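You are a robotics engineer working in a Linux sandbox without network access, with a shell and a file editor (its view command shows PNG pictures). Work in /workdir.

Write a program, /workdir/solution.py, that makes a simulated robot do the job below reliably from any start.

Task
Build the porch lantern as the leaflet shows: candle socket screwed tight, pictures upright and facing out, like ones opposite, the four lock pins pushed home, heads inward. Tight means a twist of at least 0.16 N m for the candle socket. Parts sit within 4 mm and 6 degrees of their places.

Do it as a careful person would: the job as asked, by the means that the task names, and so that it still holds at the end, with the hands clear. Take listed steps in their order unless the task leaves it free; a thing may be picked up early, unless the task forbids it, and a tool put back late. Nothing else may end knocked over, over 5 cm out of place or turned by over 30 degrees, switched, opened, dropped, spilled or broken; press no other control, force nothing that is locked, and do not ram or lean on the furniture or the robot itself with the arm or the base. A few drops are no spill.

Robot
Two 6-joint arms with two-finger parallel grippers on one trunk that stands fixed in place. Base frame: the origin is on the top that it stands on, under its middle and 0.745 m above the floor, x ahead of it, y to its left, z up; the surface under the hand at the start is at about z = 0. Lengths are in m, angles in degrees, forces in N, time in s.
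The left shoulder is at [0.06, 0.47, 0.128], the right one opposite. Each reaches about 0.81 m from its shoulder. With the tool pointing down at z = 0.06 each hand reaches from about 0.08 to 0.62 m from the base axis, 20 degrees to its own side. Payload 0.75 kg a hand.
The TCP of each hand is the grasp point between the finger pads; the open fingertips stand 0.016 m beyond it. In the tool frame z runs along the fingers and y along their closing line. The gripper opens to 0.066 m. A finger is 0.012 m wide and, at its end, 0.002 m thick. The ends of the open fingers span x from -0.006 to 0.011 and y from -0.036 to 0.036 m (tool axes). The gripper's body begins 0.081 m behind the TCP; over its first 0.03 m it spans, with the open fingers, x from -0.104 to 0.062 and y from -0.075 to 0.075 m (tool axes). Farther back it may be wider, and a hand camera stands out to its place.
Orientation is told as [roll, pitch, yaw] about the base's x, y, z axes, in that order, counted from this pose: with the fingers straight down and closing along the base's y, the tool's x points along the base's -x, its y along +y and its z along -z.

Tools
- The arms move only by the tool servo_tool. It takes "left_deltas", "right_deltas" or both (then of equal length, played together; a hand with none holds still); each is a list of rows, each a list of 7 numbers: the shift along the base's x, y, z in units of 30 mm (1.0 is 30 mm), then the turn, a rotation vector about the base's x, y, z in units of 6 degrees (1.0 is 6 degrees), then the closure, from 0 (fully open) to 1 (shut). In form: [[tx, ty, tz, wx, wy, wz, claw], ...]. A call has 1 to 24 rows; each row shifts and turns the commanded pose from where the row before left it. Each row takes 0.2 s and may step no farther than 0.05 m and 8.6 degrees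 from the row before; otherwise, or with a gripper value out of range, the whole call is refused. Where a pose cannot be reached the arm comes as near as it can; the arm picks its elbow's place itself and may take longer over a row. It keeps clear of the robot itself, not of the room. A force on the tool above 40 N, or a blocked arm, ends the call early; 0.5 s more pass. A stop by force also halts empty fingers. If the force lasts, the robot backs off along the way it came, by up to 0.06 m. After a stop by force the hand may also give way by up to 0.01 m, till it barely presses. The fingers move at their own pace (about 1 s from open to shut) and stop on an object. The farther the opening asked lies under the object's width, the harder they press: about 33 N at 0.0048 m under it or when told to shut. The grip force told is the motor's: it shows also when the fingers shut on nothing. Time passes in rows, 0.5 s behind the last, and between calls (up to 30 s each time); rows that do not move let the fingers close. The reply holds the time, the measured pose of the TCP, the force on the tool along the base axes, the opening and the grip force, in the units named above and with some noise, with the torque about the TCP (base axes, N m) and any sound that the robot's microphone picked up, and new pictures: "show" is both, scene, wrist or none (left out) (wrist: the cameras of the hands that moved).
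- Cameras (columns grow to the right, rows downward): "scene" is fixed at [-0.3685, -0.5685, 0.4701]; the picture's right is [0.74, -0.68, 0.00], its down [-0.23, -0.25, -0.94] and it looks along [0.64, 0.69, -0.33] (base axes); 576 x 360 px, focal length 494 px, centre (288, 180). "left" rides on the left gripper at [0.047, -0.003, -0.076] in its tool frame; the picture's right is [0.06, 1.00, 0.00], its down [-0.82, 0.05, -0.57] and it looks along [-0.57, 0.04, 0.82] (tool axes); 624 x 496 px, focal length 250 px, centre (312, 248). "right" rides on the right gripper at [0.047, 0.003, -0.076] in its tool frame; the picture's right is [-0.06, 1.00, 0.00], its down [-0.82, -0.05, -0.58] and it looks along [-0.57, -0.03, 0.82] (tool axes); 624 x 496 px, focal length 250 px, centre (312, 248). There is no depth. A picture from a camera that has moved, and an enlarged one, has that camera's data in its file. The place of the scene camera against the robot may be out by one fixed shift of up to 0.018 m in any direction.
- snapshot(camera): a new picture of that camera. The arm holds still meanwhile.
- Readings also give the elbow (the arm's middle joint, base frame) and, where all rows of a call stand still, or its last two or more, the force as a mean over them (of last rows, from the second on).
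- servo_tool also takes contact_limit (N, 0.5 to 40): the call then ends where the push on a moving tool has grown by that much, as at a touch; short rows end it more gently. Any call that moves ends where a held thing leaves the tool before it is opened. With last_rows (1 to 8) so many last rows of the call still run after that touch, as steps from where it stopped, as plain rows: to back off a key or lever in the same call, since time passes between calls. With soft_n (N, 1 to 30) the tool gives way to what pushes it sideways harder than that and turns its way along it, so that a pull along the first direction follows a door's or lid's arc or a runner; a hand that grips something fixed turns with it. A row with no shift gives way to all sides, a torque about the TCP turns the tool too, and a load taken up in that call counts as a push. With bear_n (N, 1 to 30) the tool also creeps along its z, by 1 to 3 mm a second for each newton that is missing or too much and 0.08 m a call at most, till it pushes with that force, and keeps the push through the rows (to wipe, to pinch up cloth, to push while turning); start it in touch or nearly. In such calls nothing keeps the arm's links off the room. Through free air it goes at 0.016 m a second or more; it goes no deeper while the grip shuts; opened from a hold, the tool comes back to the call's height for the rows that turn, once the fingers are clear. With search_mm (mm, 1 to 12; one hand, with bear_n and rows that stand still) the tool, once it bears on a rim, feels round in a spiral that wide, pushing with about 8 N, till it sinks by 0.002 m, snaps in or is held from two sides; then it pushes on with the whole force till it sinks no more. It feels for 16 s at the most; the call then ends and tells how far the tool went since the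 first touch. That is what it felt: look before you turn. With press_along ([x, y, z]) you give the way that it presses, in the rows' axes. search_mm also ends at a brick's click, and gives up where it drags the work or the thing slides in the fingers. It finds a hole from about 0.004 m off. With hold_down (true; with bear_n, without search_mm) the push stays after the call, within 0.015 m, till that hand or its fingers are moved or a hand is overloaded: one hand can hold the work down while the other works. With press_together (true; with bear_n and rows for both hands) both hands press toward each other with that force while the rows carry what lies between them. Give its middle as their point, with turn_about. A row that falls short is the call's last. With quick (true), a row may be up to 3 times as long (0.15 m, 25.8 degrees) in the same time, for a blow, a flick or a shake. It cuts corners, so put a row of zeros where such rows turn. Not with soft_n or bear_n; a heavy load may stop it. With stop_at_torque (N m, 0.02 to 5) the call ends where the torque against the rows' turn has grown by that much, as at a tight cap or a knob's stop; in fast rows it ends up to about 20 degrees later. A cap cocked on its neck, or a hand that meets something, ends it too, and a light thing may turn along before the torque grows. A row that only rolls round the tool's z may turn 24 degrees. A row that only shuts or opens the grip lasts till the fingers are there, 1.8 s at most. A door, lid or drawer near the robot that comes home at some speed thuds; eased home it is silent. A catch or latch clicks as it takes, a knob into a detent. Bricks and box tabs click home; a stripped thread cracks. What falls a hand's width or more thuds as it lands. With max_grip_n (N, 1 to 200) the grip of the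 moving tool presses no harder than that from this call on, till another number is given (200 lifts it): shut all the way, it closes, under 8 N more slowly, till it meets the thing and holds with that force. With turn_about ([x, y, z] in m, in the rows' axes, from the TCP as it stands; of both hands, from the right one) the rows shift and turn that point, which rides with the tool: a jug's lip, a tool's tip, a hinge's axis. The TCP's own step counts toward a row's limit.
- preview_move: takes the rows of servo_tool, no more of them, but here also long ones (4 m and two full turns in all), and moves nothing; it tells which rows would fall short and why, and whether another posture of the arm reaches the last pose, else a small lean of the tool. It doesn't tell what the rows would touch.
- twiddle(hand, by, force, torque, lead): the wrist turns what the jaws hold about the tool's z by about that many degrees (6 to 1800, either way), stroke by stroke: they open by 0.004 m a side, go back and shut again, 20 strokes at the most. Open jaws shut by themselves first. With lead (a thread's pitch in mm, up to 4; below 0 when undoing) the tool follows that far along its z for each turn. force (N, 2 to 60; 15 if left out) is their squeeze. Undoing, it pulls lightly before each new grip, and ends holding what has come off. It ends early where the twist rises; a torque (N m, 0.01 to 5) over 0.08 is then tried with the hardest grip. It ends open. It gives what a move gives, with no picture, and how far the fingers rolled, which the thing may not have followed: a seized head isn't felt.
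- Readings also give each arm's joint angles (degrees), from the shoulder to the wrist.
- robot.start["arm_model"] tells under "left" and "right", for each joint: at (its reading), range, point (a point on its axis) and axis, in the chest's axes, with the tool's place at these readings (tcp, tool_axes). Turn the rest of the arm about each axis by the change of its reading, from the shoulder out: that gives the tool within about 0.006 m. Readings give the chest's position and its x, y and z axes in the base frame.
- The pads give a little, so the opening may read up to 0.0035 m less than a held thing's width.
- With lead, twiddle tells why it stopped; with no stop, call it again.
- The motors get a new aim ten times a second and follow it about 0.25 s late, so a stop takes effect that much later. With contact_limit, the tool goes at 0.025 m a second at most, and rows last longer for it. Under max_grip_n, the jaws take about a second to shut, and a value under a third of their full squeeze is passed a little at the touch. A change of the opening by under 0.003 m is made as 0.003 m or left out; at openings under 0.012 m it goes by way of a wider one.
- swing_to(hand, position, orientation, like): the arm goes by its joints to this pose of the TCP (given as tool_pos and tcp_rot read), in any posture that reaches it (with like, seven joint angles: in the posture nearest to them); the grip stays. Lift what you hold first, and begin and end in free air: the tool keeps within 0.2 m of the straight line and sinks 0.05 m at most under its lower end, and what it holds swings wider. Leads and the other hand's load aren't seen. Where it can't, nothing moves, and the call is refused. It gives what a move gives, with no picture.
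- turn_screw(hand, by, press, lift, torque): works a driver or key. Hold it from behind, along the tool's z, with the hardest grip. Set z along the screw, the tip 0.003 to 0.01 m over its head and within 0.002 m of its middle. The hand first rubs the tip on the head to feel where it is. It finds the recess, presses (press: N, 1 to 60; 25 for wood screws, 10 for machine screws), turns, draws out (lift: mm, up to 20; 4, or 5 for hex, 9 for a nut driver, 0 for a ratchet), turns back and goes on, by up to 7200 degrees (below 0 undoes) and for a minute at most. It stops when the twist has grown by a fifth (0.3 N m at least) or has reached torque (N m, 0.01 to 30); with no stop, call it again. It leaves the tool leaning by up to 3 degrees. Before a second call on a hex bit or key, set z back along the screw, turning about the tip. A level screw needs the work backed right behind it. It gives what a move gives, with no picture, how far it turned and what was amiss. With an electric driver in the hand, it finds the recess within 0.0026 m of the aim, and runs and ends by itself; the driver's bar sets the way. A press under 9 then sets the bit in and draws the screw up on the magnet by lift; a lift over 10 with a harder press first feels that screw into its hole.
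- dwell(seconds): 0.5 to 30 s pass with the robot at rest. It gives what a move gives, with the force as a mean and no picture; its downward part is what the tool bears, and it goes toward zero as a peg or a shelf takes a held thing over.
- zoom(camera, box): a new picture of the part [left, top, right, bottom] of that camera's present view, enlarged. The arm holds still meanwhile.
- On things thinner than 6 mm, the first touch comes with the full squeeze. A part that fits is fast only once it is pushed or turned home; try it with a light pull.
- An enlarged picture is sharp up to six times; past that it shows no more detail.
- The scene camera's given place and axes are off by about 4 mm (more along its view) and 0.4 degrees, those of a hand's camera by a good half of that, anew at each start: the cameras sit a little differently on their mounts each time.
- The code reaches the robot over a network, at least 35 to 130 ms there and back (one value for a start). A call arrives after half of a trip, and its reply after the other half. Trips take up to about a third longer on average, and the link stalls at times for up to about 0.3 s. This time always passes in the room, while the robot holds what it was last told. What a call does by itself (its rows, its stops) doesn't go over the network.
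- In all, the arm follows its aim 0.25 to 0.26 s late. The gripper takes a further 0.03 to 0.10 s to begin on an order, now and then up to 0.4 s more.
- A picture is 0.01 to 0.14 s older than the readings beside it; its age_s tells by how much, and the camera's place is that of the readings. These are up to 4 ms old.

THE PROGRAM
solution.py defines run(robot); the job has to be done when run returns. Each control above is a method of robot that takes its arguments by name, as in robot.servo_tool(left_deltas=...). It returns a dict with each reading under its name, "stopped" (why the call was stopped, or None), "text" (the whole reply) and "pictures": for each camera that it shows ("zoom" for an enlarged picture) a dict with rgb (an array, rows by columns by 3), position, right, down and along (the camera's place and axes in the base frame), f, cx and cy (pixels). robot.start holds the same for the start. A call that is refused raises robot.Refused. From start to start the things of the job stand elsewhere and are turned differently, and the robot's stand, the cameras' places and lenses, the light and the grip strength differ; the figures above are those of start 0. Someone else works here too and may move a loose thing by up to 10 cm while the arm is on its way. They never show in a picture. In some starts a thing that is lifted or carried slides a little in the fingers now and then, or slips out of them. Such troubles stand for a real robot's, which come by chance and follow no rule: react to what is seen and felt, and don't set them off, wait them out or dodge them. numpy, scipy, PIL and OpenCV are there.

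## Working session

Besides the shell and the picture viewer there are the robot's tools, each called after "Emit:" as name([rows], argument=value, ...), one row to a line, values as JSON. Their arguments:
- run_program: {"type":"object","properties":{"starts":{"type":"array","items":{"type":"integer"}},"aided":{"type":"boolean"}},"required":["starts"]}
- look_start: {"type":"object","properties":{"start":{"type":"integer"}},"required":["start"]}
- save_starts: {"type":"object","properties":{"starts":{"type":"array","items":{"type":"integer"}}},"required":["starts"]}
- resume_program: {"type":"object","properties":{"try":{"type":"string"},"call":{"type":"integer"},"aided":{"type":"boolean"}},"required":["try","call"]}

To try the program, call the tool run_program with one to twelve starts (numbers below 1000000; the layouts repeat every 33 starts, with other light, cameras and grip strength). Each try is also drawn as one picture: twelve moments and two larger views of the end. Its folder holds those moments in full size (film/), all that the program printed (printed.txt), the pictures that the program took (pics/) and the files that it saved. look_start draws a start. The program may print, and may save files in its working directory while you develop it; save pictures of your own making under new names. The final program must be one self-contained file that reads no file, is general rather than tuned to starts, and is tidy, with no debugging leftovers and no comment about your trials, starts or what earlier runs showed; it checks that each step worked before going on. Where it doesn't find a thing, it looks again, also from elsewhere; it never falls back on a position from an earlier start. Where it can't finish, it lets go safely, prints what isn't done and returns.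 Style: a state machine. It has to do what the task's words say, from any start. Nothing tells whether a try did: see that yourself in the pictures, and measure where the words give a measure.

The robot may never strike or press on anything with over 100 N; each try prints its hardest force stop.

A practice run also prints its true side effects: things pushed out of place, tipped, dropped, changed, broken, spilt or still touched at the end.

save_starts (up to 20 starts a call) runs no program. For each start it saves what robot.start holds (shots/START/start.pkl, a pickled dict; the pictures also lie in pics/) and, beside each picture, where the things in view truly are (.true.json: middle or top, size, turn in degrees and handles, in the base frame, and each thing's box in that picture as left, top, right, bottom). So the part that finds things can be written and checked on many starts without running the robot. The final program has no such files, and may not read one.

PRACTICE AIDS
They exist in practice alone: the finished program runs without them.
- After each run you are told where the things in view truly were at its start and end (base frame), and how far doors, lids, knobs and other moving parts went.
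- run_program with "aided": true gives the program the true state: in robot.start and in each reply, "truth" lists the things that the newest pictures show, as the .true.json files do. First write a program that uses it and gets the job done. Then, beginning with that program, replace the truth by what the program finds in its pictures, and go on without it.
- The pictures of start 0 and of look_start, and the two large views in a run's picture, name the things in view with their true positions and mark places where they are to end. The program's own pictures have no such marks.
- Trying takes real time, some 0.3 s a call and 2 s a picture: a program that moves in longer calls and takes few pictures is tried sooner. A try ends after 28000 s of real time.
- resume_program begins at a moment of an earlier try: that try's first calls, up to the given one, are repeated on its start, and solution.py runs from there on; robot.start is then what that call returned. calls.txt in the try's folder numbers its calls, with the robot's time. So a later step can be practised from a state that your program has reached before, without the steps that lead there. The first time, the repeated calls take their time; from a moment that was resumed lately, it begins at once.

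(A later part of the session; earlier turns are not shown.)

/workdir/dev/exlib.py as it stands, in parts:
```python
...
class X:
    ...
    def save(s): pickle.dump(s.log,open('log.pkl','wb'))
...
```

Emit:
run_program(starts=[506,508,513,515,518,519,521,525,527,503,511,495])

```text
start 506: the program ran to its end; ended at 2065 s after 1560 calls; force stops 0; side effects: none; picture: runs/044_start506/film.png
truly, at the start (base frame, m): lantern base middle [0.366, 0.084, 0.021], turned 107.0 degrees; battery candle middle [0.226, -0.039, 0.037], turned 125.0 degrees; grooved post middle [0.386, 0.36, 0.105], turned -104.0 degrees; lock pin middle [0.25, 0.247, 0.008], turned -173.0 degrees; grooved post middle [0.449, 0.345, 0.105], turned -14.0 degrees; lock pin middle [0.501, 0.359, 0.008], turned 86.0 degrees; grooved post middle [0.371, 0.297, 0.105], turned -104.0 degrees; lock pin middle [0.481, 0.215, 0.008], turned 5.0 degrees; grooved post middle [0.434, 0.281, 0.105], turned -14.0 degrees; lock pin middle [0.298, 0.326, 0.008], turned 77.0 degrees; maple panel middle [0.278, -0.172, 0.078], turned -106.0 degrees; pine panel middle [0.313, -0.182, 0.078], turned -106.0 degrees; maple panel middle [0.405, -0.208, 0.078], turned -106.0 degrees; pine panel middle [0.355, -0.194, 0.078], turned -106.0 degrees; lantern frame middle [0.411, 0.499, 0.022], turned 6.0 degrees; candle socket middle [0.221, 0.148, 0.015], turned -134.0 degrees
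truly, at the end (base frame, m): lantern base middle [0.366, 0.084, 0.021], turned 107.0 degrees; battery candle middle [0.366, 0.084, 0.087], turned 141.0 degrees; grooved post middle [0.406, 0.159, 0.108], turned -163.0 degrees; lock pin middle [0.405, 0.159, 0.194], turned -163.0 degrees; grooved post middle [0.325, 0.009, 0.108], turned 17.0 degrees; lock pin middle [0.291, 0.124, 0.194], turned -73.0 degrees; grooved post middle [0.44, 0.044, 0.108], turned 107.0 degrees; lock pin middle [0.326, 0.009, 0.194], turned 17.0 degrees; grooved post middle [0.291, 0.124, 0.108], turned -74.0 degrees; lock pin middle [0.44, 0.045, 0.194], turned 107.0 degrees; maple panel middle [0.383, 0.026, 0.104], turned 17.0 degrees; pine panel middle [0.308, 0.067, 0.104], turned -73.0 degrees; maple panel middle [0.348, 0.142, 0.104], turned -163.0 degrees; pine panel middle [0.422, 0.102, 0.104], turned 107.0 degrees; lantern frame middle [0.365, 0.084, 0.196], turned -163.0 degrees; candle socket middle [0.366, 0.084, 0.049], turned -112.0 degrees
verify: the pin stands 7 mm out
approach: the pin is not where it was
The lantern is built.

start 508: the program ran to its end; ended at 2278 s after 1610 calls; force stops 0; side effects: none; picture: runs/044_start508/film.png
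truly, at the start (base frame, m): lantern base middle [0.251, 0.022, 0.021], turned 110.0 degrees; battery candle middle [0.203, -0.164, 0.037], turned 7.0 degrees; grooved post middle [0.27, 0.271, 0.105], turned -54.0 degrees; lock pin middle [0.313, 0.382, 0.008], turned 156.0 degrees; grooved post middle [0.322, 0.309, 0.105], turned 36.0 degrees; lock pin middle [0.396, 0.082, 0.008], turned -121.0 degrees; grooved post middle [0.308, 0.218, 0.105], turned -54.0 degrees; lock pin middle [0.095, 0.271, 0.008], turned -169.0 degrees; grooved post middle [0.361, 0.257, 0.105], turned 36.0 degrees; lock pin middle [0.448, 0.07, 0.008], turned 112.0 degrees; maple panel middle [0.299, -0.238, 0.078], turned -64.0 degrees; pine panel middle [0.332, -0.221, 0.078], turned -64.0 degrees; maple panel middle [0.417, -0.179, 0.078], turned -64.0 degrees; pine panel middle [0.371, -0.202, 0.078], turned -64.0 degrees; lantern frame middle [0.535, 0.34, 0.022], turned -124.0 degrees; candle socket middle [0.401, -0.051, 0.015], turned 8.0 degrees
truly, at the end (base frame, m): lantern base middle [0.251, 0.023, 0.021], turned 110.0 degrees; battery candle middle [0.252, 0.023, 0.087], turned 94.0 degrees; grooved post middle [0.216, -0.054, 0.108], turned 20.0 degrees; lock pin middle [0.216, -0.054, 0.194], turned 21.0 degrees; grooved post middle [0.329, -0.013, 0.108], turned 110.0 degrees; lock pin middle [0.174, 0.059, 0.194], turned -70.0 degrees; grooved post middle [0.287, 0.1, 0.108], turned -160.0 degrees; lock pin middle [0.286, 0.1, 0.194], turned -160.0 degrees; grooved post middle [0.174, 0.059, 0.108], turned -70.0 degrees; lock pin middle [0.328, -0.012, 0.194], turned 109.0 degrees; maple panel middle [0.231, 0.08, 0.104], turned -160.0 degrees; pine panel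 middle [0.196, 0.002, 0.104], turned -70.0 degrees; maple panel middle [0.273, -0.033, 0.104], turned 20.0 degrees; pine panel middle [0.308, 0.043, 0.104], turned 110.0 degrees; lantern frame middle [0.251, 0.023, 0.196], turned -160.0 degrees; candle socket middle [0.251, 0.023, 0.049], turned 24.0 degrees
study_finds: what seemed to be the pin is none
The lantern is built.

start 513: the program ran to its end; ended at 2392 s after 1782 calls; force stops 0; side effects: none; picture: runs/044_start513/film.png
truly, at the start (base frame, m): lantern base middle [0.458, 0.093, 0.021], turned -122.0 degrees; battery candle middle [0.269, 0.199, 0.037], turned -99.0 degrees; grooved post middle [0.456, 0.352, 0.105], turned -83.0 degrees; lock pin middle [0.362, 0.247, 0.008], turned 110.0 degrees; grooved post middle [0.521, 0.36, 0.105], turned 7.0 degrees; lock pin middle [0.247, 0.045, 0.008], turned 49.0 degrees; grooved post middle [0.464, 0.287, 0.105], turned -83.0 degrees; lock pin middle [0.297, 0.346, 0.008], turned 160.0 degrees; grooved post middle [0.529, 0.295, 0.105], turned 7.0 degrees; lock pin middle [0.352, 0.483, 0.008], turned -3.0 degrees; maple panel middle [0.356, -0.152, 0.078], turned -66.0 degrees; pine panel middle [0.39, -0.138, 0.078], turned -66.0 degrees; maple panel middle [0.477, -0.099, 0.078], turned -66.0 degrees; pine panel middle [0.43, -0.12, 0.078], turned -66.0 degrees; lantern frame middle [0.476, 0.553, 0.022], turned 169.0 degrees; candle socket middle [0.17, 0.151, 0.015], turned -129.0 degrees
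truly, at the end (base frame, m): lantern base middle [0.41, 0.132, 0.021], turned -123.0 degrees; battery candle middle [0.41, 0.132, 0.087], turned -9.0 degrees; grooved post middle [0.493, 0.149, 0.108], turned 147.0 degrees; lock pin middle [0.492, 0.15, 0.194], turned 148.0 degrees; grooved post middle [0.326, 0.115, 0.108], turned -33.0 degrees; lock pin middle [0.393, 0.215, 0.194], turned -124.0 degrees; grooved post middle [0.427, 0.049, 0.108], turned 57.0 degrees; lock pin middle [0.326, 0.116, 0.194], turned -33.0 degrees; grooved post middle [0.393, 0.216, 0.108], turned -124.0 degrees; lock pin middle [0.426, 0.049, 0.194], turned 57.0 degrees; maple panel middle [0.46, 0.099, 0.104], turned 56.0 degrees; pine panel middle [0.377, 0.082, 0.104], turned -33.0 degrees; maple panel middle [0.359, 0.165, 0.104], turned -123.0 degrees; pine panel middle [0.443, 0.183, 0.104], turned 146.0 degrees; lantern frame middle [0.409, 0.133, 0.196], turned -124.0 degrees; candle socket middle [0.41, 0.132, 0.049], turned -62.0 degrees
study_finds: what seemed to be the pin is none
verify: the pin stands 4 mm out
verify: the pin is not in its seat
The lantern is built.

start 515: the program ran to its end; ended at 2273 s after 1584 calls; force stops 0; side effects: none; picture: runs/044_start515/film.png
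truly, at the start (base frame, m): lantern base middle [0.318, 0.022, 0.021], turned 88.0 degrees; battery candle middle [0.437, -0.137, 0.037], turned -30.0 degrees; grooved post middle [0.357, 0.324, 0.105], turned -107.0 degrees; lock pin middle [0.393, 0.161, 0.008], turned 175.0 degrees; grooved post middle [0.419, 0.306, 0.105], turned -17.0 degrees; lock pin middle [0.278, 0.252, 0.008], turned 63.0 degrees; grooved post middle [0.339, 0.262, 0.105], turned -107.0 degrees; lock pin middle [0.15, -0.038, 0.008], turned 36.0 degrees; grooved post middle [0.401, 0.243, 0.105], turned -17.0 degrees; lock pin middle [0.263, 0.188, 0.008], turned -145.0 degrees; maple panel middle [0.19, -0.178, 0.078], turned -100.0 degrees; pine panel middle [0.226, -0.184, 0.078], turned -100.0 degrees; maple panel middle [0.319, -0.201, 0.078], turned -100.0 degrees; pine panel middle [0.269, -0.192, 0.078], turned -100.0 degrees; lantern frame middle [0.418, 0.459, 0.022], turned 12.0 degrees; candle socket middle [0.169, 0.047, 0.015], turned -37.0 degrees
truly, at the end (base frame, m): lantern base middle [0.318, 0.022, 0.021], turned 88.0 degrees; battery candle middle [0.318, 0.022, 0.087], turned 80.0 degrees; grooved post middle [0.255, -0.036, 0.108], turned -2.0 degrees; lock pin middle [0.261, 0.084, 0.194], turned -93.0 degrees; grooved post middle [0.38, 0.079, 0.108], turned 178.0 degrees; lock pin middle [0.255, -0.035, 0.194], turned -2.0 degrees; grooved post middle [0.375, -0.041, 0.108], turned 87.0 degrees; lock pin middle [0.378, 0.08, 0.194], turned 178.0 degrees; grooved post middle [0.26, 0.084, 0.108], turned -93.0 degrees; lock pin middle [0.375, -0.04, 0.194], turned 88.0 degrees; maple panel middle [0.378, 0.019, 0.104], turned 87.0 degrees; pine panel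 middle [0.321, 0.082, 0.104], turned 178.0 degrees; maple panel middle [0.258, 0.023, 0.104], turned -93.0 degrees; pine panel middle [0.315, -0.039, 0.104], turned -2.0 degrees; lantern frame middle [0.317, 0.022, 0.196], turned -92.0 degrees; candle socket middle [0.318, 0.022, 0.049], turned 58.0 degrees
The lantern is built.

start 518: the program ran to its end; ended at 2245 s after 1692 calls; force stops 0; side effects: none; picture: runs/044_start518/film.png
truly, at the start (base frame, m): lantern base middle [0.353, 0.128, 0.021], turned -167.0 degrees; battery candle middle [0.456, -0.08, 0.037], turned -154.0 degrees; grooved post middle [0.398, 0.378, 0.105], turned -110.0 degrees; lock pin middle [0.272, 0.356, 0.008], turned 137.0 degrees; grooved post middle [0.459, 0.355, 0.105], turned -20.0 degrees; lock pin middle [0.214, 0.234, 0.008], turned 179.0 degrees; grooved post middle [0.376, 0.316, 0.105], turned -110.0 degrees; lock pin middle [0.321, 0.503, 0.008], turned -122.0 degrees; grooved post middle [0.437, 0.294, 0.105], turned -20.0 degrees; maple panel middle [0.26, -0.054, 0.078], turned -126.0 degrees; pine panel middle [0.29, -0.076, 0.078], turned -126.0 degrees; maple panel middle [0.367, -0.132, 0.078], turned -126.0 degrees; pine panel middle [0.325, -0.102, 0.078], turned -126.0 degrees; lantern frame middle [0.474, 0.509, 0.022], turned -173.0 degrees; candle socket middle [0.155, 0.11, 0.015], turned 29.0 degrees; rim frame middle [0.44, -0.57, 0.013], turned -90.0 degrees
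truly, at the end (base frame, m): lantern base middle [0.354, 0.127, 0.021], turned -167.0 degrees; battery candle middle [0.354, 0.128, 0.087], turned 129.0 degrees; grooved post middle [0.426, 0.082, 0.108], turned 103.0 degrees; lock pin middle [0.398, 0.199, 0.194], turned -167.0 degrees; grooved post middle [0.398, 0.199, 0.108], turned -167.0 degrees; lock pin middle [0.426, 0.084, 0.194], turned 104.0 degrees; grooved post middle [0.309, 0.055, 0.108], turned 13.0 degrees; lock pin middle [0.31, 0.055, 0.194], turned 13.0 degrees; grooved post middle [0.282, 0.172, 0.108], turned -77.0 degrees; lock pin middle [0.282, 0.172, 0.194], turned -77.0 degrees; maple panel middle [0.295, 0.113, 0.104], turned -77.0 degrees; pine panel middle [0.34, 0.185, 0.104], turned -167.0 degrees; maple panel middle [0.413, 0.141, 0.104], turned 103.0 degrees; pine panel middle [0.368, 0.068, 0.104], turned 13.0 degrees; lantern frame middle [0.353, 0.128, 0.196], turned 103.0 degrees; candle socket middle [0.354, 0.127, 0.049], turned -61.0 degrees
carry: the frame slipped out of the left hand
verify: the pin stands 2 mm out
The lantern is built.

start 519: the program ran to its end; ended at 2382 s after 1704 calls; force stops 0; side effects: none; picture: runs/044_start519/film.png
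truly, at the start (base frame, m): lantern base middle [0.346, 0.062, 0.021], turned 85.0 degrees; battery candle middle [0.165, -0.012, 0.037], turned -153.0 degrees; grooved post middle [0.236, 0.282, 0.105], turned -81.0 degrees; lock pin middle [0.177, 0.134, 0.008], turned 139.0 degrees; grooved post middle [0.3, 0.292, 0.105], turned 9.0 degrees; lock pin middle [0.475, 0.254, 0.008], turned 165.0 degrees; grooved post middle [0.246, 0.218, 0.105], turned -81.0 degrees; lock pin middle [0.471, 0.017, 0.008], turned -109.0 degrees; grooved post middle [0.31, 0.228, 0.105], turned 9.0 degrees; lock pin middle [0.264, 0.417, 0.008], turned -156.0 degrees; maple panel middle [0.323, -0.247, 0.078], turned -91.0 degrees; pine panel middle [0.359, -0.248, 0.078], turned -91.0 degrees; maple panel middle [0.455, -0.25, 0.078], turned -91.0 degrees; pine panel middle [0.403, -0.249, 0.078], turned -91.0 degrees; lantern frame middle [0.467, 0.436, 0.022], turned 129.0 degrees; candle socket middle [0.361, -0.071, 0.015], turned 178.0 degrees
truly, at the end (base frame, m): lantern base middle [0.347, 0.061, 0.021], turned 85.0 degrees; battery candle middle [0.347, 0.061, 0.087], turned 164.0 degrees; grooved post middle [0.282, 0.007, 0.108], turned -5.0 degrees; lock pin middle [0.402, -0.002, 0.194], turned 86.0 degrees; grooved post middle [0.402, -0.003, 0.108], turned 85.0 degrees; lock pin middle [0.292, 0.127, 0.194], turned -95.0 degrees; grooved post middle [0.411, 0.117, 0.108], turned 176.0 degrees; lock pin middle [0.411, 0.117, 0.194], turned 176.0 degrees; grooved post middle [0.291, 0.126, 0.108], turned -95.0 degrees; lock pin middle [0.282, 0.007, 0.194], turned -5.0 degrees; maple panel middle [0.351, 0.121, 0.104], turned 175.0 degrees; pine panel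 middle [0.287, 0.067, 0.104], turned -95.0 degrees; maple panel middle [0.341, 0.001, 0.104], turned -5.0 degrees; pine panel middle [0.407, 0.057, 0.104], turned 85.0 degrees; lantern frame middle [0.346, 0.062, 0.196], turned -5.0 degrees; candle socket middle [0.347, 0.061, 0.049], turned -101.0 degrees
grasp: the socket slipped out of the left hand
The lantern is built.

start 521: the program ran to its end; ended at 2277 s after 1677 calls; force stops 0; side effects: none; picture: runs/044_start521/film.png
truly, at the start (base frame, m): lantern base middle [0.364, 0.099, 0.021], turned -177.0 degrees; battery candle middle [0.178, 0.194, 0.037], turned 35.0 degrees; grooved post middle [0.38, 0.353, 0.105], turned -87.0 degrees; grooved post middle [0.445, 0.357, 0.105], turned 3.0 degrees; lock pin middle [0.21, 0.436, 0.008], turned -2.0 degrees; grooved post middle [0.384, 0.288, 0.105], turned -87.0 degrees; grooved post middle [0.449, 0.292, 0.105], turned 3.0 degrees; lock pin middle [0.161, 0.041, 0.008], turned -57.0 degrees; maple panel middle [0.349, -0.146, 0.078], turned -76.0 degrees; pine panel middle [0.385, -0.137, 0.078], turned -76.0 degrees; maple panel middle [0.478, -0.114, 0.078], turned -76.0 degrees; pine panel middle [0.428, -0.126, 0.078], turned -76.0 degrees; lantern frame middle [0.405, 0.554, 0.022], turned -105.0 degrees; candle socket middle [0.206, -0.176, 0.015], turned 44.0 degrees; panel holder middle [0.41, -0.131, 0.013], turned -76.0 degrees; leaflet middle [0.628, 0.105, 0.133], turned -91.0 degrees
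truly, at the end (base frame, m): lantern base middle [0.365, 0.098, 0.021], turned -177.0 degrees; battery candle middle [0.365, 0.098, 0.087], turned -25.0 degrees; grooved post middle [0.307, 0.035, 0.108], turned 3.0 degrees; lock pin middle [0.427, 0.042, 0.194], turned 93.0 degrees; grooved post middle [0.421, 0.161, 0.108], turned -177.0 degrees; lock pin middle [0.42, 0.161, 0.194], turned -178.0 degrees; grooved post middle [0.427, 0.041, 0.108], turned 93.0 degrees; lock pin middle [0.302, 0.156, 0.194], turned -88.0 degrees; grooved post middle [0.302, 0.155, 0.108], turned -88.0 degrees; lock pin middle [0.308, 0.036, 0.194], turned 3.0 degrees; maple panel middle [0.424, 0.101, 0.104], turned 93.0 degrees; pine panel middle [0.367, 0.038, 0.104], turned 3.0 degrees; maple panel middle [0.305, 0.095, 0.104], turned -87.0 degrees; pine panel middle [0.361, 0.159, 0.104], turned -177.0 degrees; lantern frame middle [0.364, 0.099, 0.196], turned 93.0 degrees; candle socket middle [0.365, 0.098, 0.049], turned 57.0 degrees
verify: the pin is not in its seat
The lantern is built.

start 525: the program ran to its end; ended at 2264 s after 1594 calls; force stops 0; side effects: none; picture: runs/044_start525/film.png
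truly, at the start (base frame, m): lantern base middle [0.28, -0.036, 0.021], turned -3.0 degrees; battery candle middle [0.185, -0.274, 0.037], turned -160.0 degrees; grooved post middle [0.239, 0.303, 0.105], turned -76.0 degrees; lock pin middle [0.208, 0.387, 0.008], turned 106.0 degrees; grooved post middle [0.301, 0.319, 0.105], turned 14.0 degrees; lock pin middle [0.141, 0.071, 0.008], turned -72.0 degrees; grooved post middle [0.255, 0.24, 0.105], turned -76.0 degrees; lock pin middle [0.081, 0.249, 0.008], turned 56.0 degrees; grooved post middle [0.318, 0.256, 0.105], turned 14.0 degrees; lock pin middle [0.44, 0.308, 0.008], turned -64.0 degrees; maple panel middle [0.325, -0.214, 0.078], turned -86.0 degrees; pine panel middle [0.362, -0.211, 0.078], turned -86.0 degrees; maple panel middle [0.457, -0.205, 0.078], turned -86.0 degrees; pine panel middle [0.406, -0.208, 0.078], turned -86.0 degrees; lantern frame middle [0.475, 0.46, 0.022], turned 47.0 degrees; candle socket middle [0.083, 0.071, 0.015], turned -6.0 degrees
truly, at the end (base frame, m): lantern base middle [0.28, -0.036, 0.021], turned -3.0 degrees; battery candle middle [0.281, -0.036, 0.087], turned 132.0 degrees; grooved post middle [0.216, -0.092, 0.108], turned -3.0 degrees; lock pin middle [0.224, 0.028, 0.194], turned -93.0 degrees; grooved post middle [0.336, -0.099, 0.108], turned 87.0 degrees; lock pin middle [0.336, -0.098, 0.194], turned 87.0 degrees; grooved post middle [0.343, 0.021, 0.108], turned 177.0 degrees; lock pin middle [0.217, -0.092, 0.194], turned -3.0 degrees; grooved post middle [0.223, 0.027, 0.108], turned -93.0 degrees; lock pin middle [0.342, 0.021, 0.194], turned 176.0 degrees; maple panel middle [0.34, -0.039, 0.104], turned 87.0 degrees; pine panel middle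 [0.283, 0.024, 0.104], turned 177.0 degrees; maple panel middle [0.219, -0.033, 0.104], turned -93.0 degrees; pine panel middle [0.276, -0.096, 0.104], turned -3.0 degrees; lantern frame middle [0.279, -0.035, 0.196], turned -93.0 degrees; candle socket middle [0.28, -0.036, 0.049], turned -31.0 degrees
The lantern is built.

start 527: the program ran to its end; ended at 2346 s after 1701 calls; force stops 0; side effects: none; picture: runs/044_start527/film.png
truly, at the start (base frame, m): lantern base middle [0.453, 0.101, 0.021], turned -134.0 degrees; battery candle middle [0.276, -0.163, 0.037], turned 145.0 degrees; grooved post middle [0.38, 0.377, 0.105], turned -101.0 degrees; lock pin middle [0.213, 0.477, 0.008], turned -60.0 degrees; grooved post middle [0.444, 0.364, 0.105], turned -11.0 degrees; lock pin middle [0.28, 0.166, 0.008], turned -61.0 degrees; grooved post middle [0.367, 0.313, 0.105], turned -101.0 degrees; lock pin middle [0.279, 0.004, 0.008], turned -28.0 degrees; grooved post middle [0.431, 0.3, 0.105], turned -11.0 degrees; lock pin middle [0.225, 0.317, 0.008], turned -119.0 degrees; maple panel middle [0.383, -0.093, 0.078], turned -99.0 degrees; pine panel middle [0.42, -0.098, 0.078], turned -99.0 degrees; maple panel middle [0.514, -0.113, 0.078], turned -99.0 degrees; pine panel middle [0.463, -0.105, 0.078], turned -99.0 degrees; lantern frame middle [0.448, 0.539, 0.022], turned 127.0 degrees; candle socket middle [0.159, 0.107, 0.015], turned -149.0 degrees
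truly, at the end (base frame, m): lantern base middle [0.453, 0.101, 0.021], turned -135.0 degrees; battery candle middle [0.454, 0.1, 0.087], turned 157.0 degrees; grooved post middle [0.453, 0.186, 0.108], turned -133.0 degrees; lock pin middle [0.454, 0.017, 0.194], turned 46.0 degrees; grooved post middle [0.454, 0.016, 0.108], turned 45.0 degrees; lock pin middle [0.453, 0.186, 0.194], turned -134.0 degrees; grooved post middle [0.538, 0.101, 0.108], turned 135.0 degrees; lock pin middle [0.369, 0.1, 0.194], turned -44.0 degrees; grooved post middle [0.368, 0.101, 0.108], turned -45.0 degrees; lock pin middle [0.538, 0.102, 0.194], turned 135.0 degrees; maple panel middle [0.496, 0.143, 0.104], turned 135.0 degrees; pine panel middle [0.41, 0.143, 0.104], turned -135.0 degrees; maple panel middle [0.411, 0.058, 0.104], turned -45.0 degrees; pine panel middle [0.496, 0.059, 0.104], turned 45.0 degrees; lantern frame middle [0.454, 0.101, 0.196], turned 135.0 degrees; candle socket middle [0.453, 0.101, 0.049], turned -30.0 degrees
insert: the panel did not go in
approach: the pin is not where it was
verify: the pin is not in its seat
The lantern is built.

start 503: the program ran to its end; ended at 2653 s after 1808 calls; force stops 0; side effects: none; picture: runs/044_start503/film.png
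truly, at the start (base frame, m): lantern base middle [0.334, 0.083, 0.021], turned 88.0 degrees; battery candle middle [0.473, 0.012, 0.037], turned -44.0 degrees; grooved post middle [0.313, 0.295, 0.105], turned -101.0 degrees; lock pin middle [0.258, 0.401, 0.008], turned -10.0 degrees; grooved post middle [0.377, 0.283, 0.105], turned -11.0 degrees; lock pin middle [0.448, 0.273, 0.008], turned -48.0 degrees; grooved post middle [0.301, 0.231, 0.105], turned -101.0 degrees; grooved post middle [0.365, 0.219, 0.105], turned -11.0 degrees; lock pin middle [0.192, -0.05, 0.008], turned 42.0 degrees; maple panel middle [0.311, -0.18, 0.078], turned -120.0 degrees; pine panel middle [0.343, -0.198, 0.078], turned -120.0 degrees; maple panel middle [0.425, -0.246, 0.078], turned -120.0 degrees; pine panel middle [0.381, -0.221, 0.078], turned -120.0 degrees; lantern frame middle [0.422, 0.496, 0.022], turned 108.0 degrees; candle socket middle [0.152, 0.043, 0.015], turned 4.0 degrees; post holder middle [0.339, 0.257, 0.016], turned -101.0 degrees
truly, at the end (base frame, m): lantern base middle [0.334, 0.082, 0.021], turned 88.0 degrees; battery candle middle [0.334, 0.082, 0.087], turned -47.0 degrees; grooved post middle [0.272, 0.024, 0.108], turned -2.0 degrees; lock pin middle [0.395, 0.141, 0.194], turned 177.0 degrees; grooved post middle [0.396, 0.14, 0.108], turned 178.0 degrees; lock pin middle [0.272, 0.025, 0.194], turned -2.0 degrees; grooved post middle [0.392, 0.02, 0.108], turned 88.0 degrees; lock pin middle [0.276, 0.144, 0.194], turned -92.0 degrees; grooved post middle [0.276, 0.144, 0.108], turned -92.0 degrees; lock pin middle [0.392, 0.021, 0.194], turned 88.0 degrees; maple panel middle [0.274, 0.084, 0.104], turned -92.0 degrees; pine panel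 middle [0.332, 0.022, 0.104], turned -2.0 degrees; maple panel middle [0.394, 0.08, 0.104], turned 88.0 degrees; pine panel middle [0.335, 0.142, 0.104], turned 178.0 degrees; lantern frame middle [0.334, 0.083, 0.196], turned 88.0 degrees; candle socket middle [0.334, 0.082, 0.049], turned 96.0 degrees
study_finds: what seemed to be the pin is none
study_finds: what seemed to be the pin is none
study_finds: what seemed to be the pin is none
approach: the pin is not where it was
The lantern is built.

start 511: the program ran to its end; ended at 2407 s after 1653 calls; force stops 0; side effects: none; picture: runs/044_start511/film.png
truly, at the start (base frame, m): lantern base middle [0.378, -0.009, 0.021], turned -29.0 degrees; battery candle middle [0.181, -0.129, 0.037], turned 108.0 degrees; grooved post middle [0.422, 0.245, 0.105], turned -103.0 degrees; grooved post middle [0.485, 0.23, 0.105], turned -13.0 degrees; lock pin middle [0.213, 0.254, 0.008], turned -170.0 degrees; grooved post middle [0.407, 0.182, 0.105], turned -103.0 degrees; lock pin middle [0.224, 0.121, 0.008], turned -39.0 degrees; grooved post middle [0.47, 0.167, 0.105], turned -13.0 degrees; lock pin middle [0.215, -0.043, 0.008], turned -36.0 degrees; maple panel middle [0.378, -0.2, 0.078], turned -113.0 degrees; pine panel middle [0.412, -0.214, 0.078], turned -113.0 degrees; maple panel middle [0.5, -0.251, 0.078], turned -113.0 degrees; pine panel middle [0.452, -0.231, 0.078], turned -113.0 degrees; lantern frame middle [0.397, 0.397, 0.022], turned 130.0 degrees; candle socket middle [0.136, -0.025, 0.015], turned -144.0 degrees; post holder middle [0.446, 0.206, 0.016], turned -103.0 degrees
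truly, at the end (base frame, m): lantern base middle [0.34, 0.031, 0.021], turned -30.0 degrees; battery candle middle [0.34, 0.031, 0.087], turned 106.0 degrees; grooved post middle [0.422, 0.052, 0.108], turned 149.0 degrees; lock pin middle [0.361, -0.051, 0.194], turned 61.0 degrees; grooved post middle [0.361, -0.051, 0.108], turned 60.0 degrees; lock pin middle [0.421, 0.053, 0.194], turned 150.0 degrees; grooved post middle [0.258, 0.01, 0.108], turned -31.0 degrees; lock pin middle [0.318, 0.113, 0.194], turned -120.0 degrees; grooved post middle [0.318, 0.113, 0.108], turned -120.0 degrees; lock pin middle [0.258, 0.01, 0.194], turned -31.0 degrees; maple panel middle [0.31, -0.021, 0.104], turned -31.0 degrees; pine panel middle [0.288, 0.062, 0.104], turned -120.0 degrees; maple panel middle [0.369, 0.083, 0.104], turned 149.0 degrees; pine panel middle [0.391, 0.0, 0.104], turned 59.0 degrees; lantern frame middle [0.339, 0.031, 0.196], turned 150.0 degrees; candle socket middle [0.34, 0.031, 0.049], turned -92.0 degrees
The lantern is built.

start 495: the program ran to its end; ended at 2539 s after 1771 calls; force stops 0; side effects: none; picture: runs/044_start495/film.png
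truly, at the start (base frame, m): lantern base middle [0.323, 0.031, 0.021], turned -172.0 degrees; battery candle middle [0.212, 0.184, 0.037], turned -67.0 degrees; grooved post middle [0.375, 0.288, 0.105], turned -97.0 degrees; grooved post middle [0.439, 0.279, 0.105], turned -7.0 degrees; lock pin middle [0.278, 0.213, 0.008], turned -67.0 degrees; grooved post middle [0.367, 0.223, 0.105], turned -97.0 degrees; lock pin middle [0.135, -0.042, 0.008], turned -109.0 degrees; grooved post middle [0.431, 0.215, 0.105], turned -7.0 degrees; maple panel middle [0.253, -0.234, 0.078], turned -73.0 degrees; pine panel middle [0.288, -0.223, 0.078], turned -73.0 degrees; maple panel middle [0.379, -0.196, 0.078], turned -73.0 degrees; pine panel middle [0.33, -0.211, 0.078], turned -73.0 degrees; lantern frame middle [0.376, 0.449, 0.022], turned 135.0 degrees; candle socket middle [0.563, -0.222, 0.015], turned 157.0 degrees; post holder middle [0.403, 0.251, 0.016], turned -97.0 degrees; panel holder middle [0.313, -0.216, 0.013], turned -73.0 degrees
truly, at the end (base frame, m): lantern base middle [0.324, 0.031, 0.021], turned -172.0 degrees; battery candle middle [0.324, 0.03, 0.087], turned -57.0 degrees; grooved post middle [0.375, 0.098, 0.108], turned -172.0 degrees; lock pin middle [0.391, -0.02, 0.194], turned 99.0 degrees; grooved post middle [0.272, -0.037, 0.108], turned 8.0 degrees; lock pin middle [0.273, -0.037, 0.194], turned 8.0 degrees; grooved post middle [0.391, -0.02, 0.108], turned 98.0 degrees; lock pin middle [0.373, 0.099, 0.194], turned -172.0 degrees; grooved post middle [0.256, 0.082, 0.108], turned -82.0 degrees; lock pin middle [0.256, 0.082, 0.194], turned -82.0 degrees; maple panel middle [0.384, 0.039, 0.104], turned 98.0 degrees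; pine panel middle [0.331, -0.029, 0.104], turned 8.0 degrees; maple panel middle [0.265, 0.022, 0.104], turned -82.0 degrees; pine panel middle [0.316, 0.09, 0.104], turned -172.0 degrees; lantern frame middle [0.323, 0.031, 0.196], turned 98.0 degrees; candle socket middle [0.324, 0.031, 0.049], turned -73.0 degrees
study_finds: what seemed to be the pin is none
carry: the socket slipped out of the left hand
approach: the pin is not where it was
The lantern is built.
```

```bash
cd /workdir && md5sum solution.py && ls runs/044_start518 runs/044_start518/film | head -40 && tail -5 runs/044_start518/printed.txt | cut -c1-400
cat > dev/check044.py <<'EOF'
import numpy as np
# x, y, z (mm), yaw as reported at the end: base, socket, candle, frame, posts, pins, maple, pine
R={
506:dict(b=(366,84,107),s=(366,84,49),c=(366,84,87),f=(365,84,196,-163),po=[(406,159,108,-163),(325,9,108,17),(440,44,108,107),(291,124,108,-74)],pi=[(405,159,194,-163),(291,124,194,-73),(326,9,194,17),(440,45,194,107)],m=[(383,26,104,17),(348,142,104,-163)],p=[(308,67,104,-73),(422,102,104,107)]),
508:dict(b=(251,23,110),s=(251,23,49),c=(252,23,87),f=(251,23,196,-160),po=[(216,-54,108,20),(329,-13,108,110),(287,100,108,-160),(174,59,108,-70)],pi=[(216,-54,194,21),(174,59,194,-70),(286,100,194,-160),(328,-12,194,109)],m=[(231,80,104,-160),(273,-33,104,20)],p=[(196,2,104,-70),(308,43,104,110)]),
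513:dict(b=(410,132,-123),s=(410,132,49),c=(410,132,87),f=(409,133,196,-124),po=[(493,149,108,147),(326,115,108,-33),(427,49,108,57),(393,216,108,-124)],pi=[(492,150,194,148),(393,215,194,-124),(326,116,194,-33),(426,49,194,57)],m=[(460,99,104,56),(359,165,104,-123)],p=[(377,82,104,-33),(443,183,104,146)]),
515:dict(b=(318,22,88),s=(318,22,49),c=(318,22,87),f=(317,22,196,-92),po=[(255,-36,108,-2),(380,79,108,178),(375,-41,108,87),(260,84,108,-93)],pi=[(261,84,194,-93),(255,-35,194,-2),(378,80,194,178),(375,-40,194,88)],m=[(378,19,104,87),(258,23,104,-93)],p=[(321,82,104,178),(315,-39,104,-2)]),
518:dict(b=(354,127,-167),s=(354,127,49),c=(354,128,87),f=(353,128,196,103),po=[(426,82,108,103),(398,199,108,-167),(309,55,108,13),(282,172,108,-77)],pi=[(398,199,194,-167),(426,84,194,104),(310,55,194,13),(282,172,194,-77)],m=[(295,113,104,-77),(413,141,104,103)],p=[(340,185,104,-167),(368,68,104,13)]),
519:dict(b=(347,61,85),s=(347,61,49),c=(347,61,87),f=(346,62,196,-5),po=[(282,7,108,-5),(402,-3,108,85),(411,117,108,176),(291,126,108,-95)],pi=[(402,-2,194,86),(292,127,194,-95),(411,117,194,176),(282,7,194,-5)],m=[(351,121,104,175),(341,1,104,-5)],p=[(287,67,104,-95),(407,57,104,85)]),
521:dict(b=(365,98,-177),s=(365,98,49),c=(365,98,87),f=(364,99,196,93),po=[(307,35,108,3),(421,161,108,-177),(427,41,108,93),(302,155,108,-88)],pi=[(427,42,194,93),(420,161,194,-178),(302,156,194,-88),(308,36,194,3)],m=[(424,101,104,93),(305,95,104,-87)],p=[(367,38,104,3),(361,159,104,-177)]),
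525:dict(b=(280,-36,-3),s=(280,-36,49),c=(281,-36,87),f=(279,-35,196,-93),po=[(216,-92,108,-3),(336,-99,108,87),(343,21,108,177),(223,27,108,-93)],pi=[(224,28,194,-93),(336,-98,194,87),(217,-92,194,-3),(342,21,194,176)],m=[(340,-39,104,87),(219,-33,104,-93)],p=[(283,24,104,177),(276,-96,104,-3)]),
527:dict(b=(453,101,-135),s=(453,101,49),c=(454,100,87),f=(454,101,196,135),po=[(453,186,108,-133),(454,16,108,45),(538,101,108,135),(368,101,108,-45)],pi=[(454,17,194,46),(453,186,194,-134),(369,100,194,-44),(538,102,194,135)],m=[(496,143,104,135),(411,58,104,-45)],p=[(410,143,104,-135),(496,59,104,45)]),
503:dict(b=(334,82,88),s=(334,82,49),c=(334,82,87),f=(334,83,196,88),po=[(272,24,108,-2),(396,140,108,178),(392,20,108,88),(276,144,108,-92)],pi=[(395,141,194,177),(272,25,194,-2),(276,144,194,-92),(392,21,194,88)],m=[(274,84,104,-92),(394,80,104,88)],p=[(332,22,104,-2),(335,142,104,178)]),
511:dict(b=(340,31,-30),s=(340,31,49),c=(340,31,87),f=(339,31,196,150),po=[(422,52,108,149),(361,-51,108,60),(258,10,108,-31),(318,113,108,-120)],pi=[(361,-51,194,61),(421,53,194,150),(318,113,194,-120),(258,10,194,-31)],m=[(310,-21,104,-31),(369,83,104,149)],p=[(288,62,104,-120),(391,0,104,59)]),
495:dict(b=(324,31,-172),s=(324,31,49),c=(324,30,87),f=(323,31,196,98),po=[(375,98,108,-172),(272,-37,108,8),(391,-20,108,98),(256,82,108,-82)],pi=[(391,-20,194,99),(273,-37,194,8),(373,99,194,-172),(256,82,194,-82)],m=[(384,39,104,98),(265,22,104,-82)],p=[(331,-29,104,8),(316,90,104,-172)]),
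}
wrap=lambda a:(a+180)%360-180
for k,r in R.items():
    b=np.array(r['b'][:2],float);y=r['b'][2];d=[];a=[]
    for key in 'scf': d.append(np.hypot(*(np.array(r[key][:2])-b)))
    a.append(abs((r['f'][3]-y+45)%90-45))
    def ring(items,radius,off,turn):
        q=[]
        for x0,y0,z,t in items:
            v=np.array([x0,y0])-b;n=round((np.degrees(np.arctan2(v[1],v[0]))-y-off)/90);w=y+off+90*n
            d.append(np.hypot(*(v-radius*np.array([np.cos(np.radians(w)),np.sin(np.radians(w))]))));a.append(abs(wrap(t-w-turn)));q.append(n%4)
        return q
    po=ring(r['po'],60*2**.5,45,135);pi=ring(r['pi'],60*2**.5,45,135);m=ring(r['m'],60,0,90);p=ring(r['p'],60,0,90)
    print(k,'worst %.1f mm %.0f deg'%(max(d),max(a)),'corners',len(set(po)),len(set(pi)),'sides',len(set(m+p)),'like opposite',(m[0]-m[1])%4==2 and (p[0]-p[1])%4==2)
EOF
python dev/check044.py
```

```text
9a62589c034850a6f008426e3f56746e  solution.py
runs/044_start518:
calls.txt
film
film.png
pics
printed.txt
solution.py

runs/044_start518/film:
00_0s.png
01_59s.png
02_115s.png
03_221s.png
04_339s.png
05_525s.png
06_773s.png
07_957s.png
08_1179s.png
09_1526s.png
10_1879s.png
11_2245s.png
carry: the frame slipped out of the left hand
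verify: the pin stands 2 mm out
The lantern is built.
506 worst 1.5 mm 1 deg corners 4 4 sides 4 like opposite True
508 worst 1.5 mm 1 deg corners 4 4 sides 4 like opposite True
513 worst 1.9 mm 1 deg corners 4 4 sides 4 like opposite True
515 worst 2.1 mm 1 deg corners 4 4 sides 4 like opposite True
518 worst 2.0 mm 1 deg corners 4 4 sides 4 like opposite True
519 worst 2.1 mm 1 deg corners 4 4 sides 4 like opposite True
521 worst 1.8 mm 1 deg corners 4 4 sides 4 like opposite True
525 worst 1.4 mm 1 deg corners 4 4 sides 4 like opposite True
527 worst 1.4 mm 2 deg corners 4 4 sides 4 like opposite True
503 worst 1.5 mm 1 deg corners 4 4 sides 4 like opposite True
511 worst 1.4 mm 1 deg corners 4 4 sides 4 like opposite True
495 worst 2.1 mm 1 deg corners 4 4 sides 4 like opposite True
```

View /workdir/runs/044_start518/film.png

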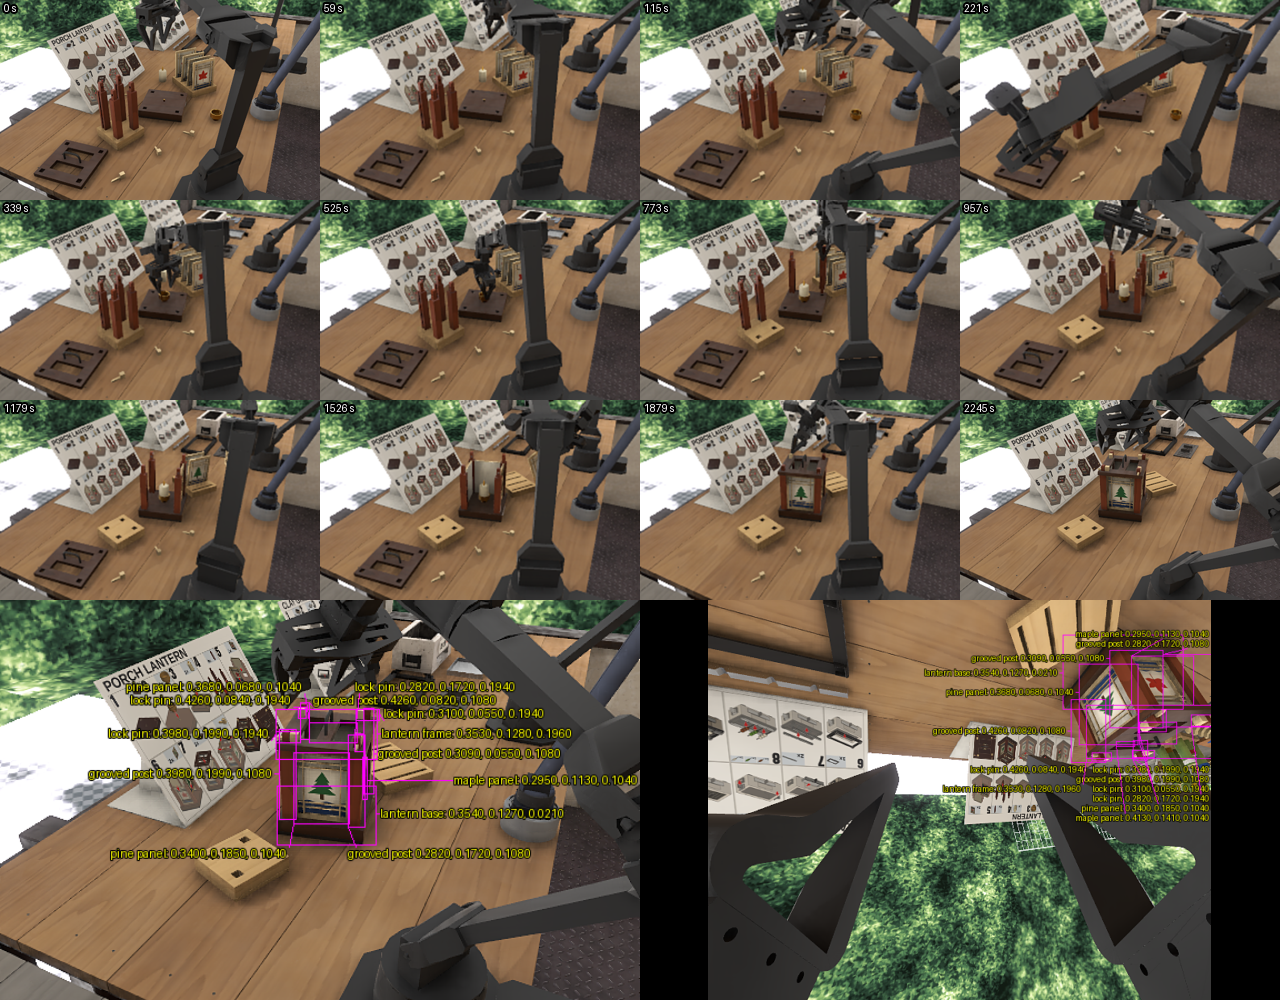

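```bash
cd /workdir && python - <<'EOF'
from PIL import Image, ImageDraw
import glob
S=[506,508,513,515,518,519,521,525,527,503,511,495]
ims=[]
for s in S:
    f=sorted(glob.glob(f'runs/044_start{s}/film/*.png'))[-1]
    im=Image.open(f).convert('RGB'); ims.append(im)
print(ims[0].size)
W,H=480,300
M=Image.new('RGB',(W*3,H*4))
for i,(s,im) in enumerate(zip(S,ims)):
    t=im.resize((W,H),Image.LANCZOS); ImageDraw.Draw(t).text((4,4),str(s),fill='yellow'); M.paste(t,(i%3*W,i//3*H))
M.save('dev/ends044.png')
EOF
head -c 900 runs/044_start518/calls.txt; echo; echo ...; for s in 518 519 495; do echo == $s; grep -n -i "left the\|leaves\|slip\|thud\|crack\|stopp" runs/044_start$s/calls.txt | cut -c1-220 | head -8; done; grep -n "def screw" -A75 src/z_job.py
```

```text
(640, 400)
1 0.8 s swing_to
2 4.5 s servo_tool
3 5.3 s swing_to
4 7.3 s servo_tool
5 7.3 s snapshot
6 8.7 s swing_to
7 14.0 s servo_tool
8 15.2 s servo_tool
9 15.2 s zoom
10 16.3 s swing_to
11 21.7 s servo_tool
12 22.6 s servo_tool
13 22.6 s zoom
14 23.7 s swing_to
15 29.2 s servo_tool
16 34.5 s servo_tool
17 35.9 s servo_tool
18 35.9 s zoom
19 36.9 s swing_to
20 42.3 s servo_tool
21 43.7 s servo_tool
22 43.7 s zoom
23 44.8 s swing_to
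24 50.2 s servo_tool
25 52.7 s servo_tool
26 52.8 s zoom
27 53.8 s swing_to
28 59.2 s servo_tool
29 61.5 s servo_tool
30 61.6 s zoom
31 62.5 s swing_to
32 67.9 s servo_tool
33 69.5 s servo_tool
34 70.3 s swing_to
35 75.7 s servo_tool
36 77.8 s servo_tool
37 78.8 s servo_tool
38 78.8 s zoom
39 79.9 s swing_to
40 85.1 s servo_tool
41 85.1 s zoom
42 86.2 s swing_to
43 91.6 s servo_tool
44 97.0 s servo_tool
45 97.0 s zoom
46 98.1 s swing_to
47 102.2 s servo_tool
48 102.3 
...
== 518
== 519
== 495
490:    def screw(self):
491-        """Turns the socket by one stroke, and presses on it so that the base does not turn along."""
492-        arm, tight = self.move.arm, False
493-        self.park(self.other(arm))
494-        if tilt_of(arm.pose() @ inverse(self.move.grip.pose)) > 4 * DEG:
495-            self.wound += 90 * DEG
496-            return 'regrip'
497-        end = arm.joints[5] + Room(arm, [self.base]).free_roll(1, self.move.grip.wide)
498-        self.wound += max(end - arm.joints[5], 90 * DEG)
499-        for _ in range(6):
500-            arm.bear_down(9 * MM)
501-            if end - arm.joints[5] < 4 * DEG or not arm.roll(end - arm.joints[5], 5 * DEG, stop_at_torque=0.1):
502-                break
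503-            tight = self.tighten(end)
504-            if tight:
505-                break
506-        self.base.loosen(spread([1, 1, 0], [0, 0, 2]))
507-        return 'release' if tight else 'regrip'
508-
509-    def tighten(self, end):
510-        """Turns on in small steps while the socket resists; True once the twist is high, or stays fairly high."""
511-        arm, twists = self.move.arm, []
512-        arm.bear_down(9 * MM)
513-        for _ in range(int((end - arm.joints[5]) / (2 * DEG))):
514-            arm.roll(2 * DEG, 1.1 * DEG)
515-            twists.append(arm.twist())
516-            if twists[-1] > TIGHT or len(twists) > 7 and np.median(twists[-5:]) > TIGHT_WHEN_SLIPPING:
517-                return True
518-            if len(twists) > 4 and max(twists[-3:]) < 0.12:
519-                break
520-        return False
521-
522-    def regrip(self):
523-        """Lets go of the socket and turns the hand back for the next stroke."""
524-        arm, grip = self.move.arm, self.move.grip
525-        self.let_go(grip.wide)
526-        if self.wound > MOST_WINDING:
527-            self.socket.unseat()
528-            self.socket.sunk, self.wound = 8 * MM, 0.0
529-            raise StepFailed('the socket does not come tight')
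530-        arm.roll(Room(arm, [self.base]).free_roll(-1, grip.wide), 8 * DEG)
531-        self.eyes.look(arm.camera, [self.socket, self.base])
532-        spin = yaw_of(inverse(self.socket.pose()) @ arm.pose() @ inverse(grip.pose))
533-        self.socket.put(self.base, self.socket.pose() @ pose(rotation=rot_z(spin)), PLAYS[SOCKET])
534-        return 'grasp'
535-
536-    def let_go(self, opening):
537-        """Leaves the part in its seat or on the table."""
538-        body, arm, seat = self.move.body, self.move.arm, self.move.seat
539-        where = body.pose()
540-        arm.relax()
541-        if body.seat:
542-            out = max(seat.shortfall(body), 0) if body.shape in (PIN, SOCKET) else 0
543-            body.put(seat.parent, seat.home() @ pose(-seat.way * out), PLAYS[body.shape])
544-            self.base.loosen(JOSTLED)
545-        else:
546-            resting = pose(where[:3, 3] * (1, 1, 0), rot_z(yaw_of(where)))
547-            body.put(None, resting, spread([1.5, 1.5, 0.3], [0.2, 0.2, 20 if arm.grip.skew else 5]), SHOVED)
548-        self.back_off(arm, opening)
549-
550-    def release(self):
551-        """Lets go; how far in the part has come is then left to the pictures."""
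552-        body, seat = self.move.body, self.move.seat
553-        out = max(seat.shortfall(body), 0) if body.shape is not PIN else 0
554-        self.let_go(self.move.grip.loose)
555-        if body.seat:
556-            body.loosen(spread(np.abs(seat.way) * (3 + out / MM / 2), 0))
557-        return 'verify'
558-
559-    # ------------------------------------------------------------ checking
560-
561-    def examine(self, body, arm, first_view=0):
562-        """Looks at a part, also from new places, till it is clear how it sits; False if it does not show.
563-
564-        A look from above or from afar tells the height poorly, so a part that seems off is looked at again.
565-        """
```

View /workdir/dev/ends044.png

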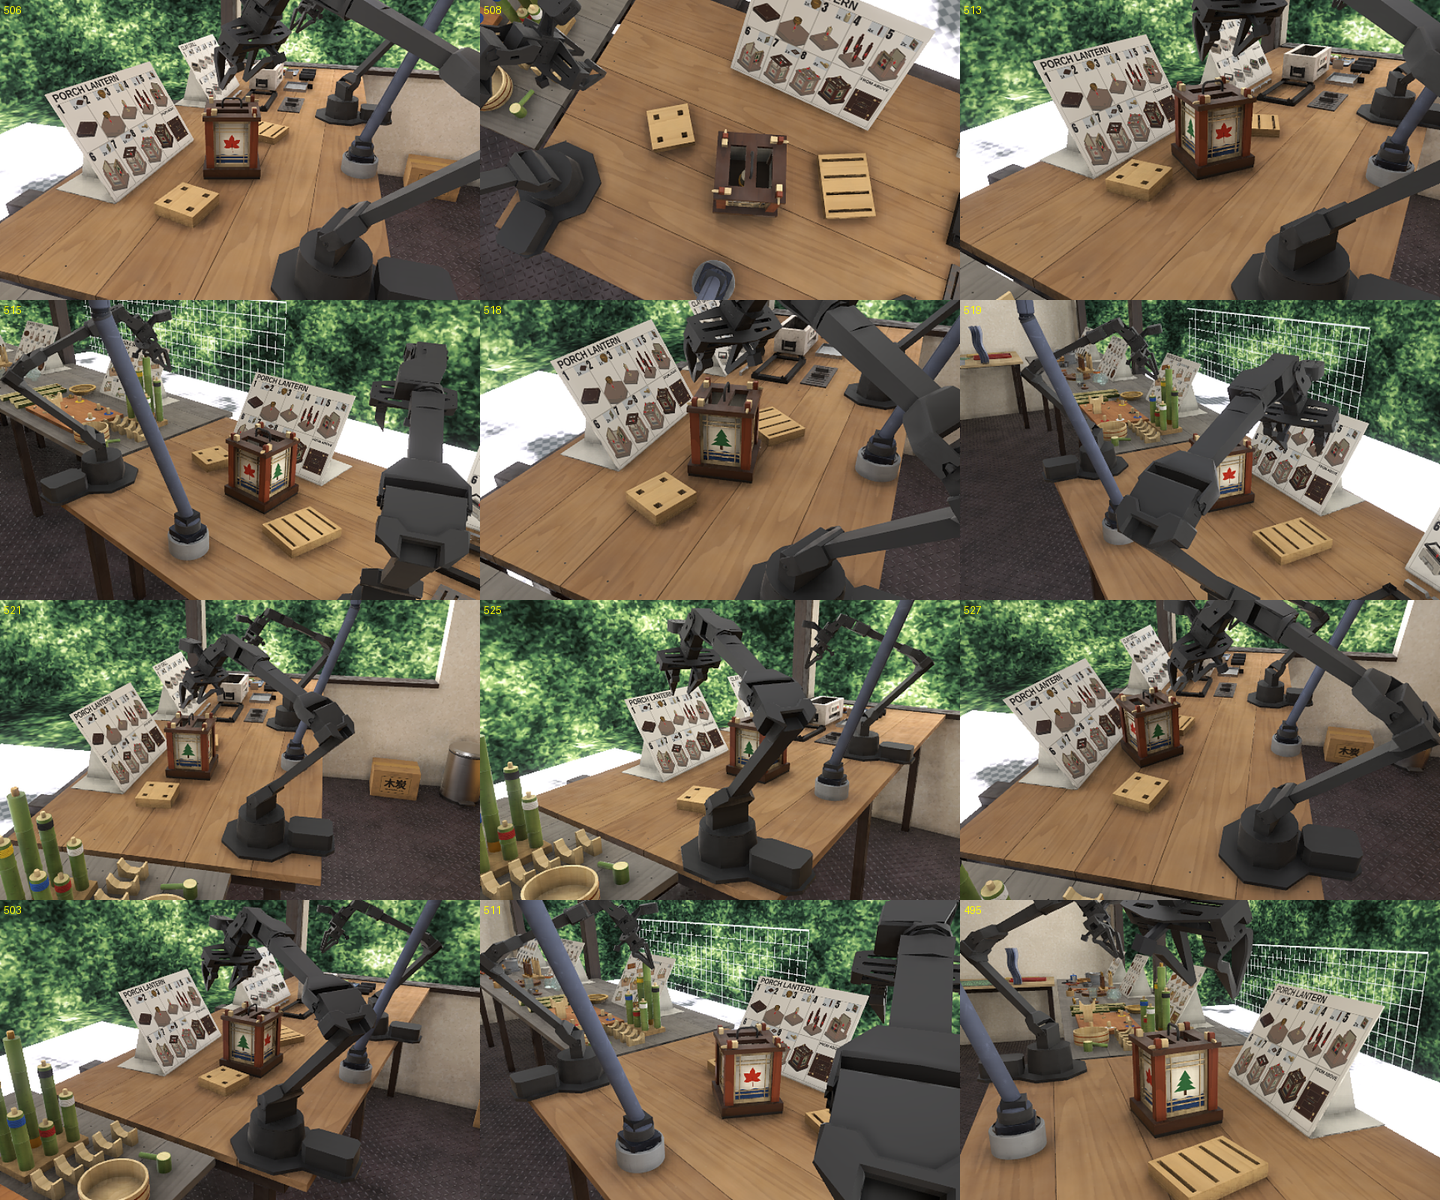

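```bash
cd /workdir && grep -n "^TIGHT\|TIGHT_WHEN_SLIPPING *=\|TIGHT *=" solution.py; grep -n "def twist" -A6 solution.py; cmp solution.py runs/044_start495/solution.py && echo "same file as tried"; grep -n "^import\|^from\|^def run" solution.py; grep -c -i "open(\|pickle\|truth\|imwrite\|np.load\|np.save" solution.py
```

```text
2239:TIGHT = 0.29
2240:TIGHT_WHEN_SLIPPING = 0.23
1077:    def twist(self):
1078-        """The torque with which the work resists a turn about the tool's z, as a mean of readings."""
1079-        readings = []
1080-        for _ in range(3):
1081-            self.send([self.row(self.command)] * 2)
1082-            readings.append(-self.torque @ self.pose()[:3, 2])
1083-        return np.mean(readings)
same file as tried
7:import collections
8:import contextlib
9:import itertools
11:import cv2
12:import numpy as np
13:from scipy.sparse.csgraph import dijkstra
14:from scipy.spatial import ConvexHull
15:from scipy.spatial.transform import Rotation
2903:def run(robot):
0
```

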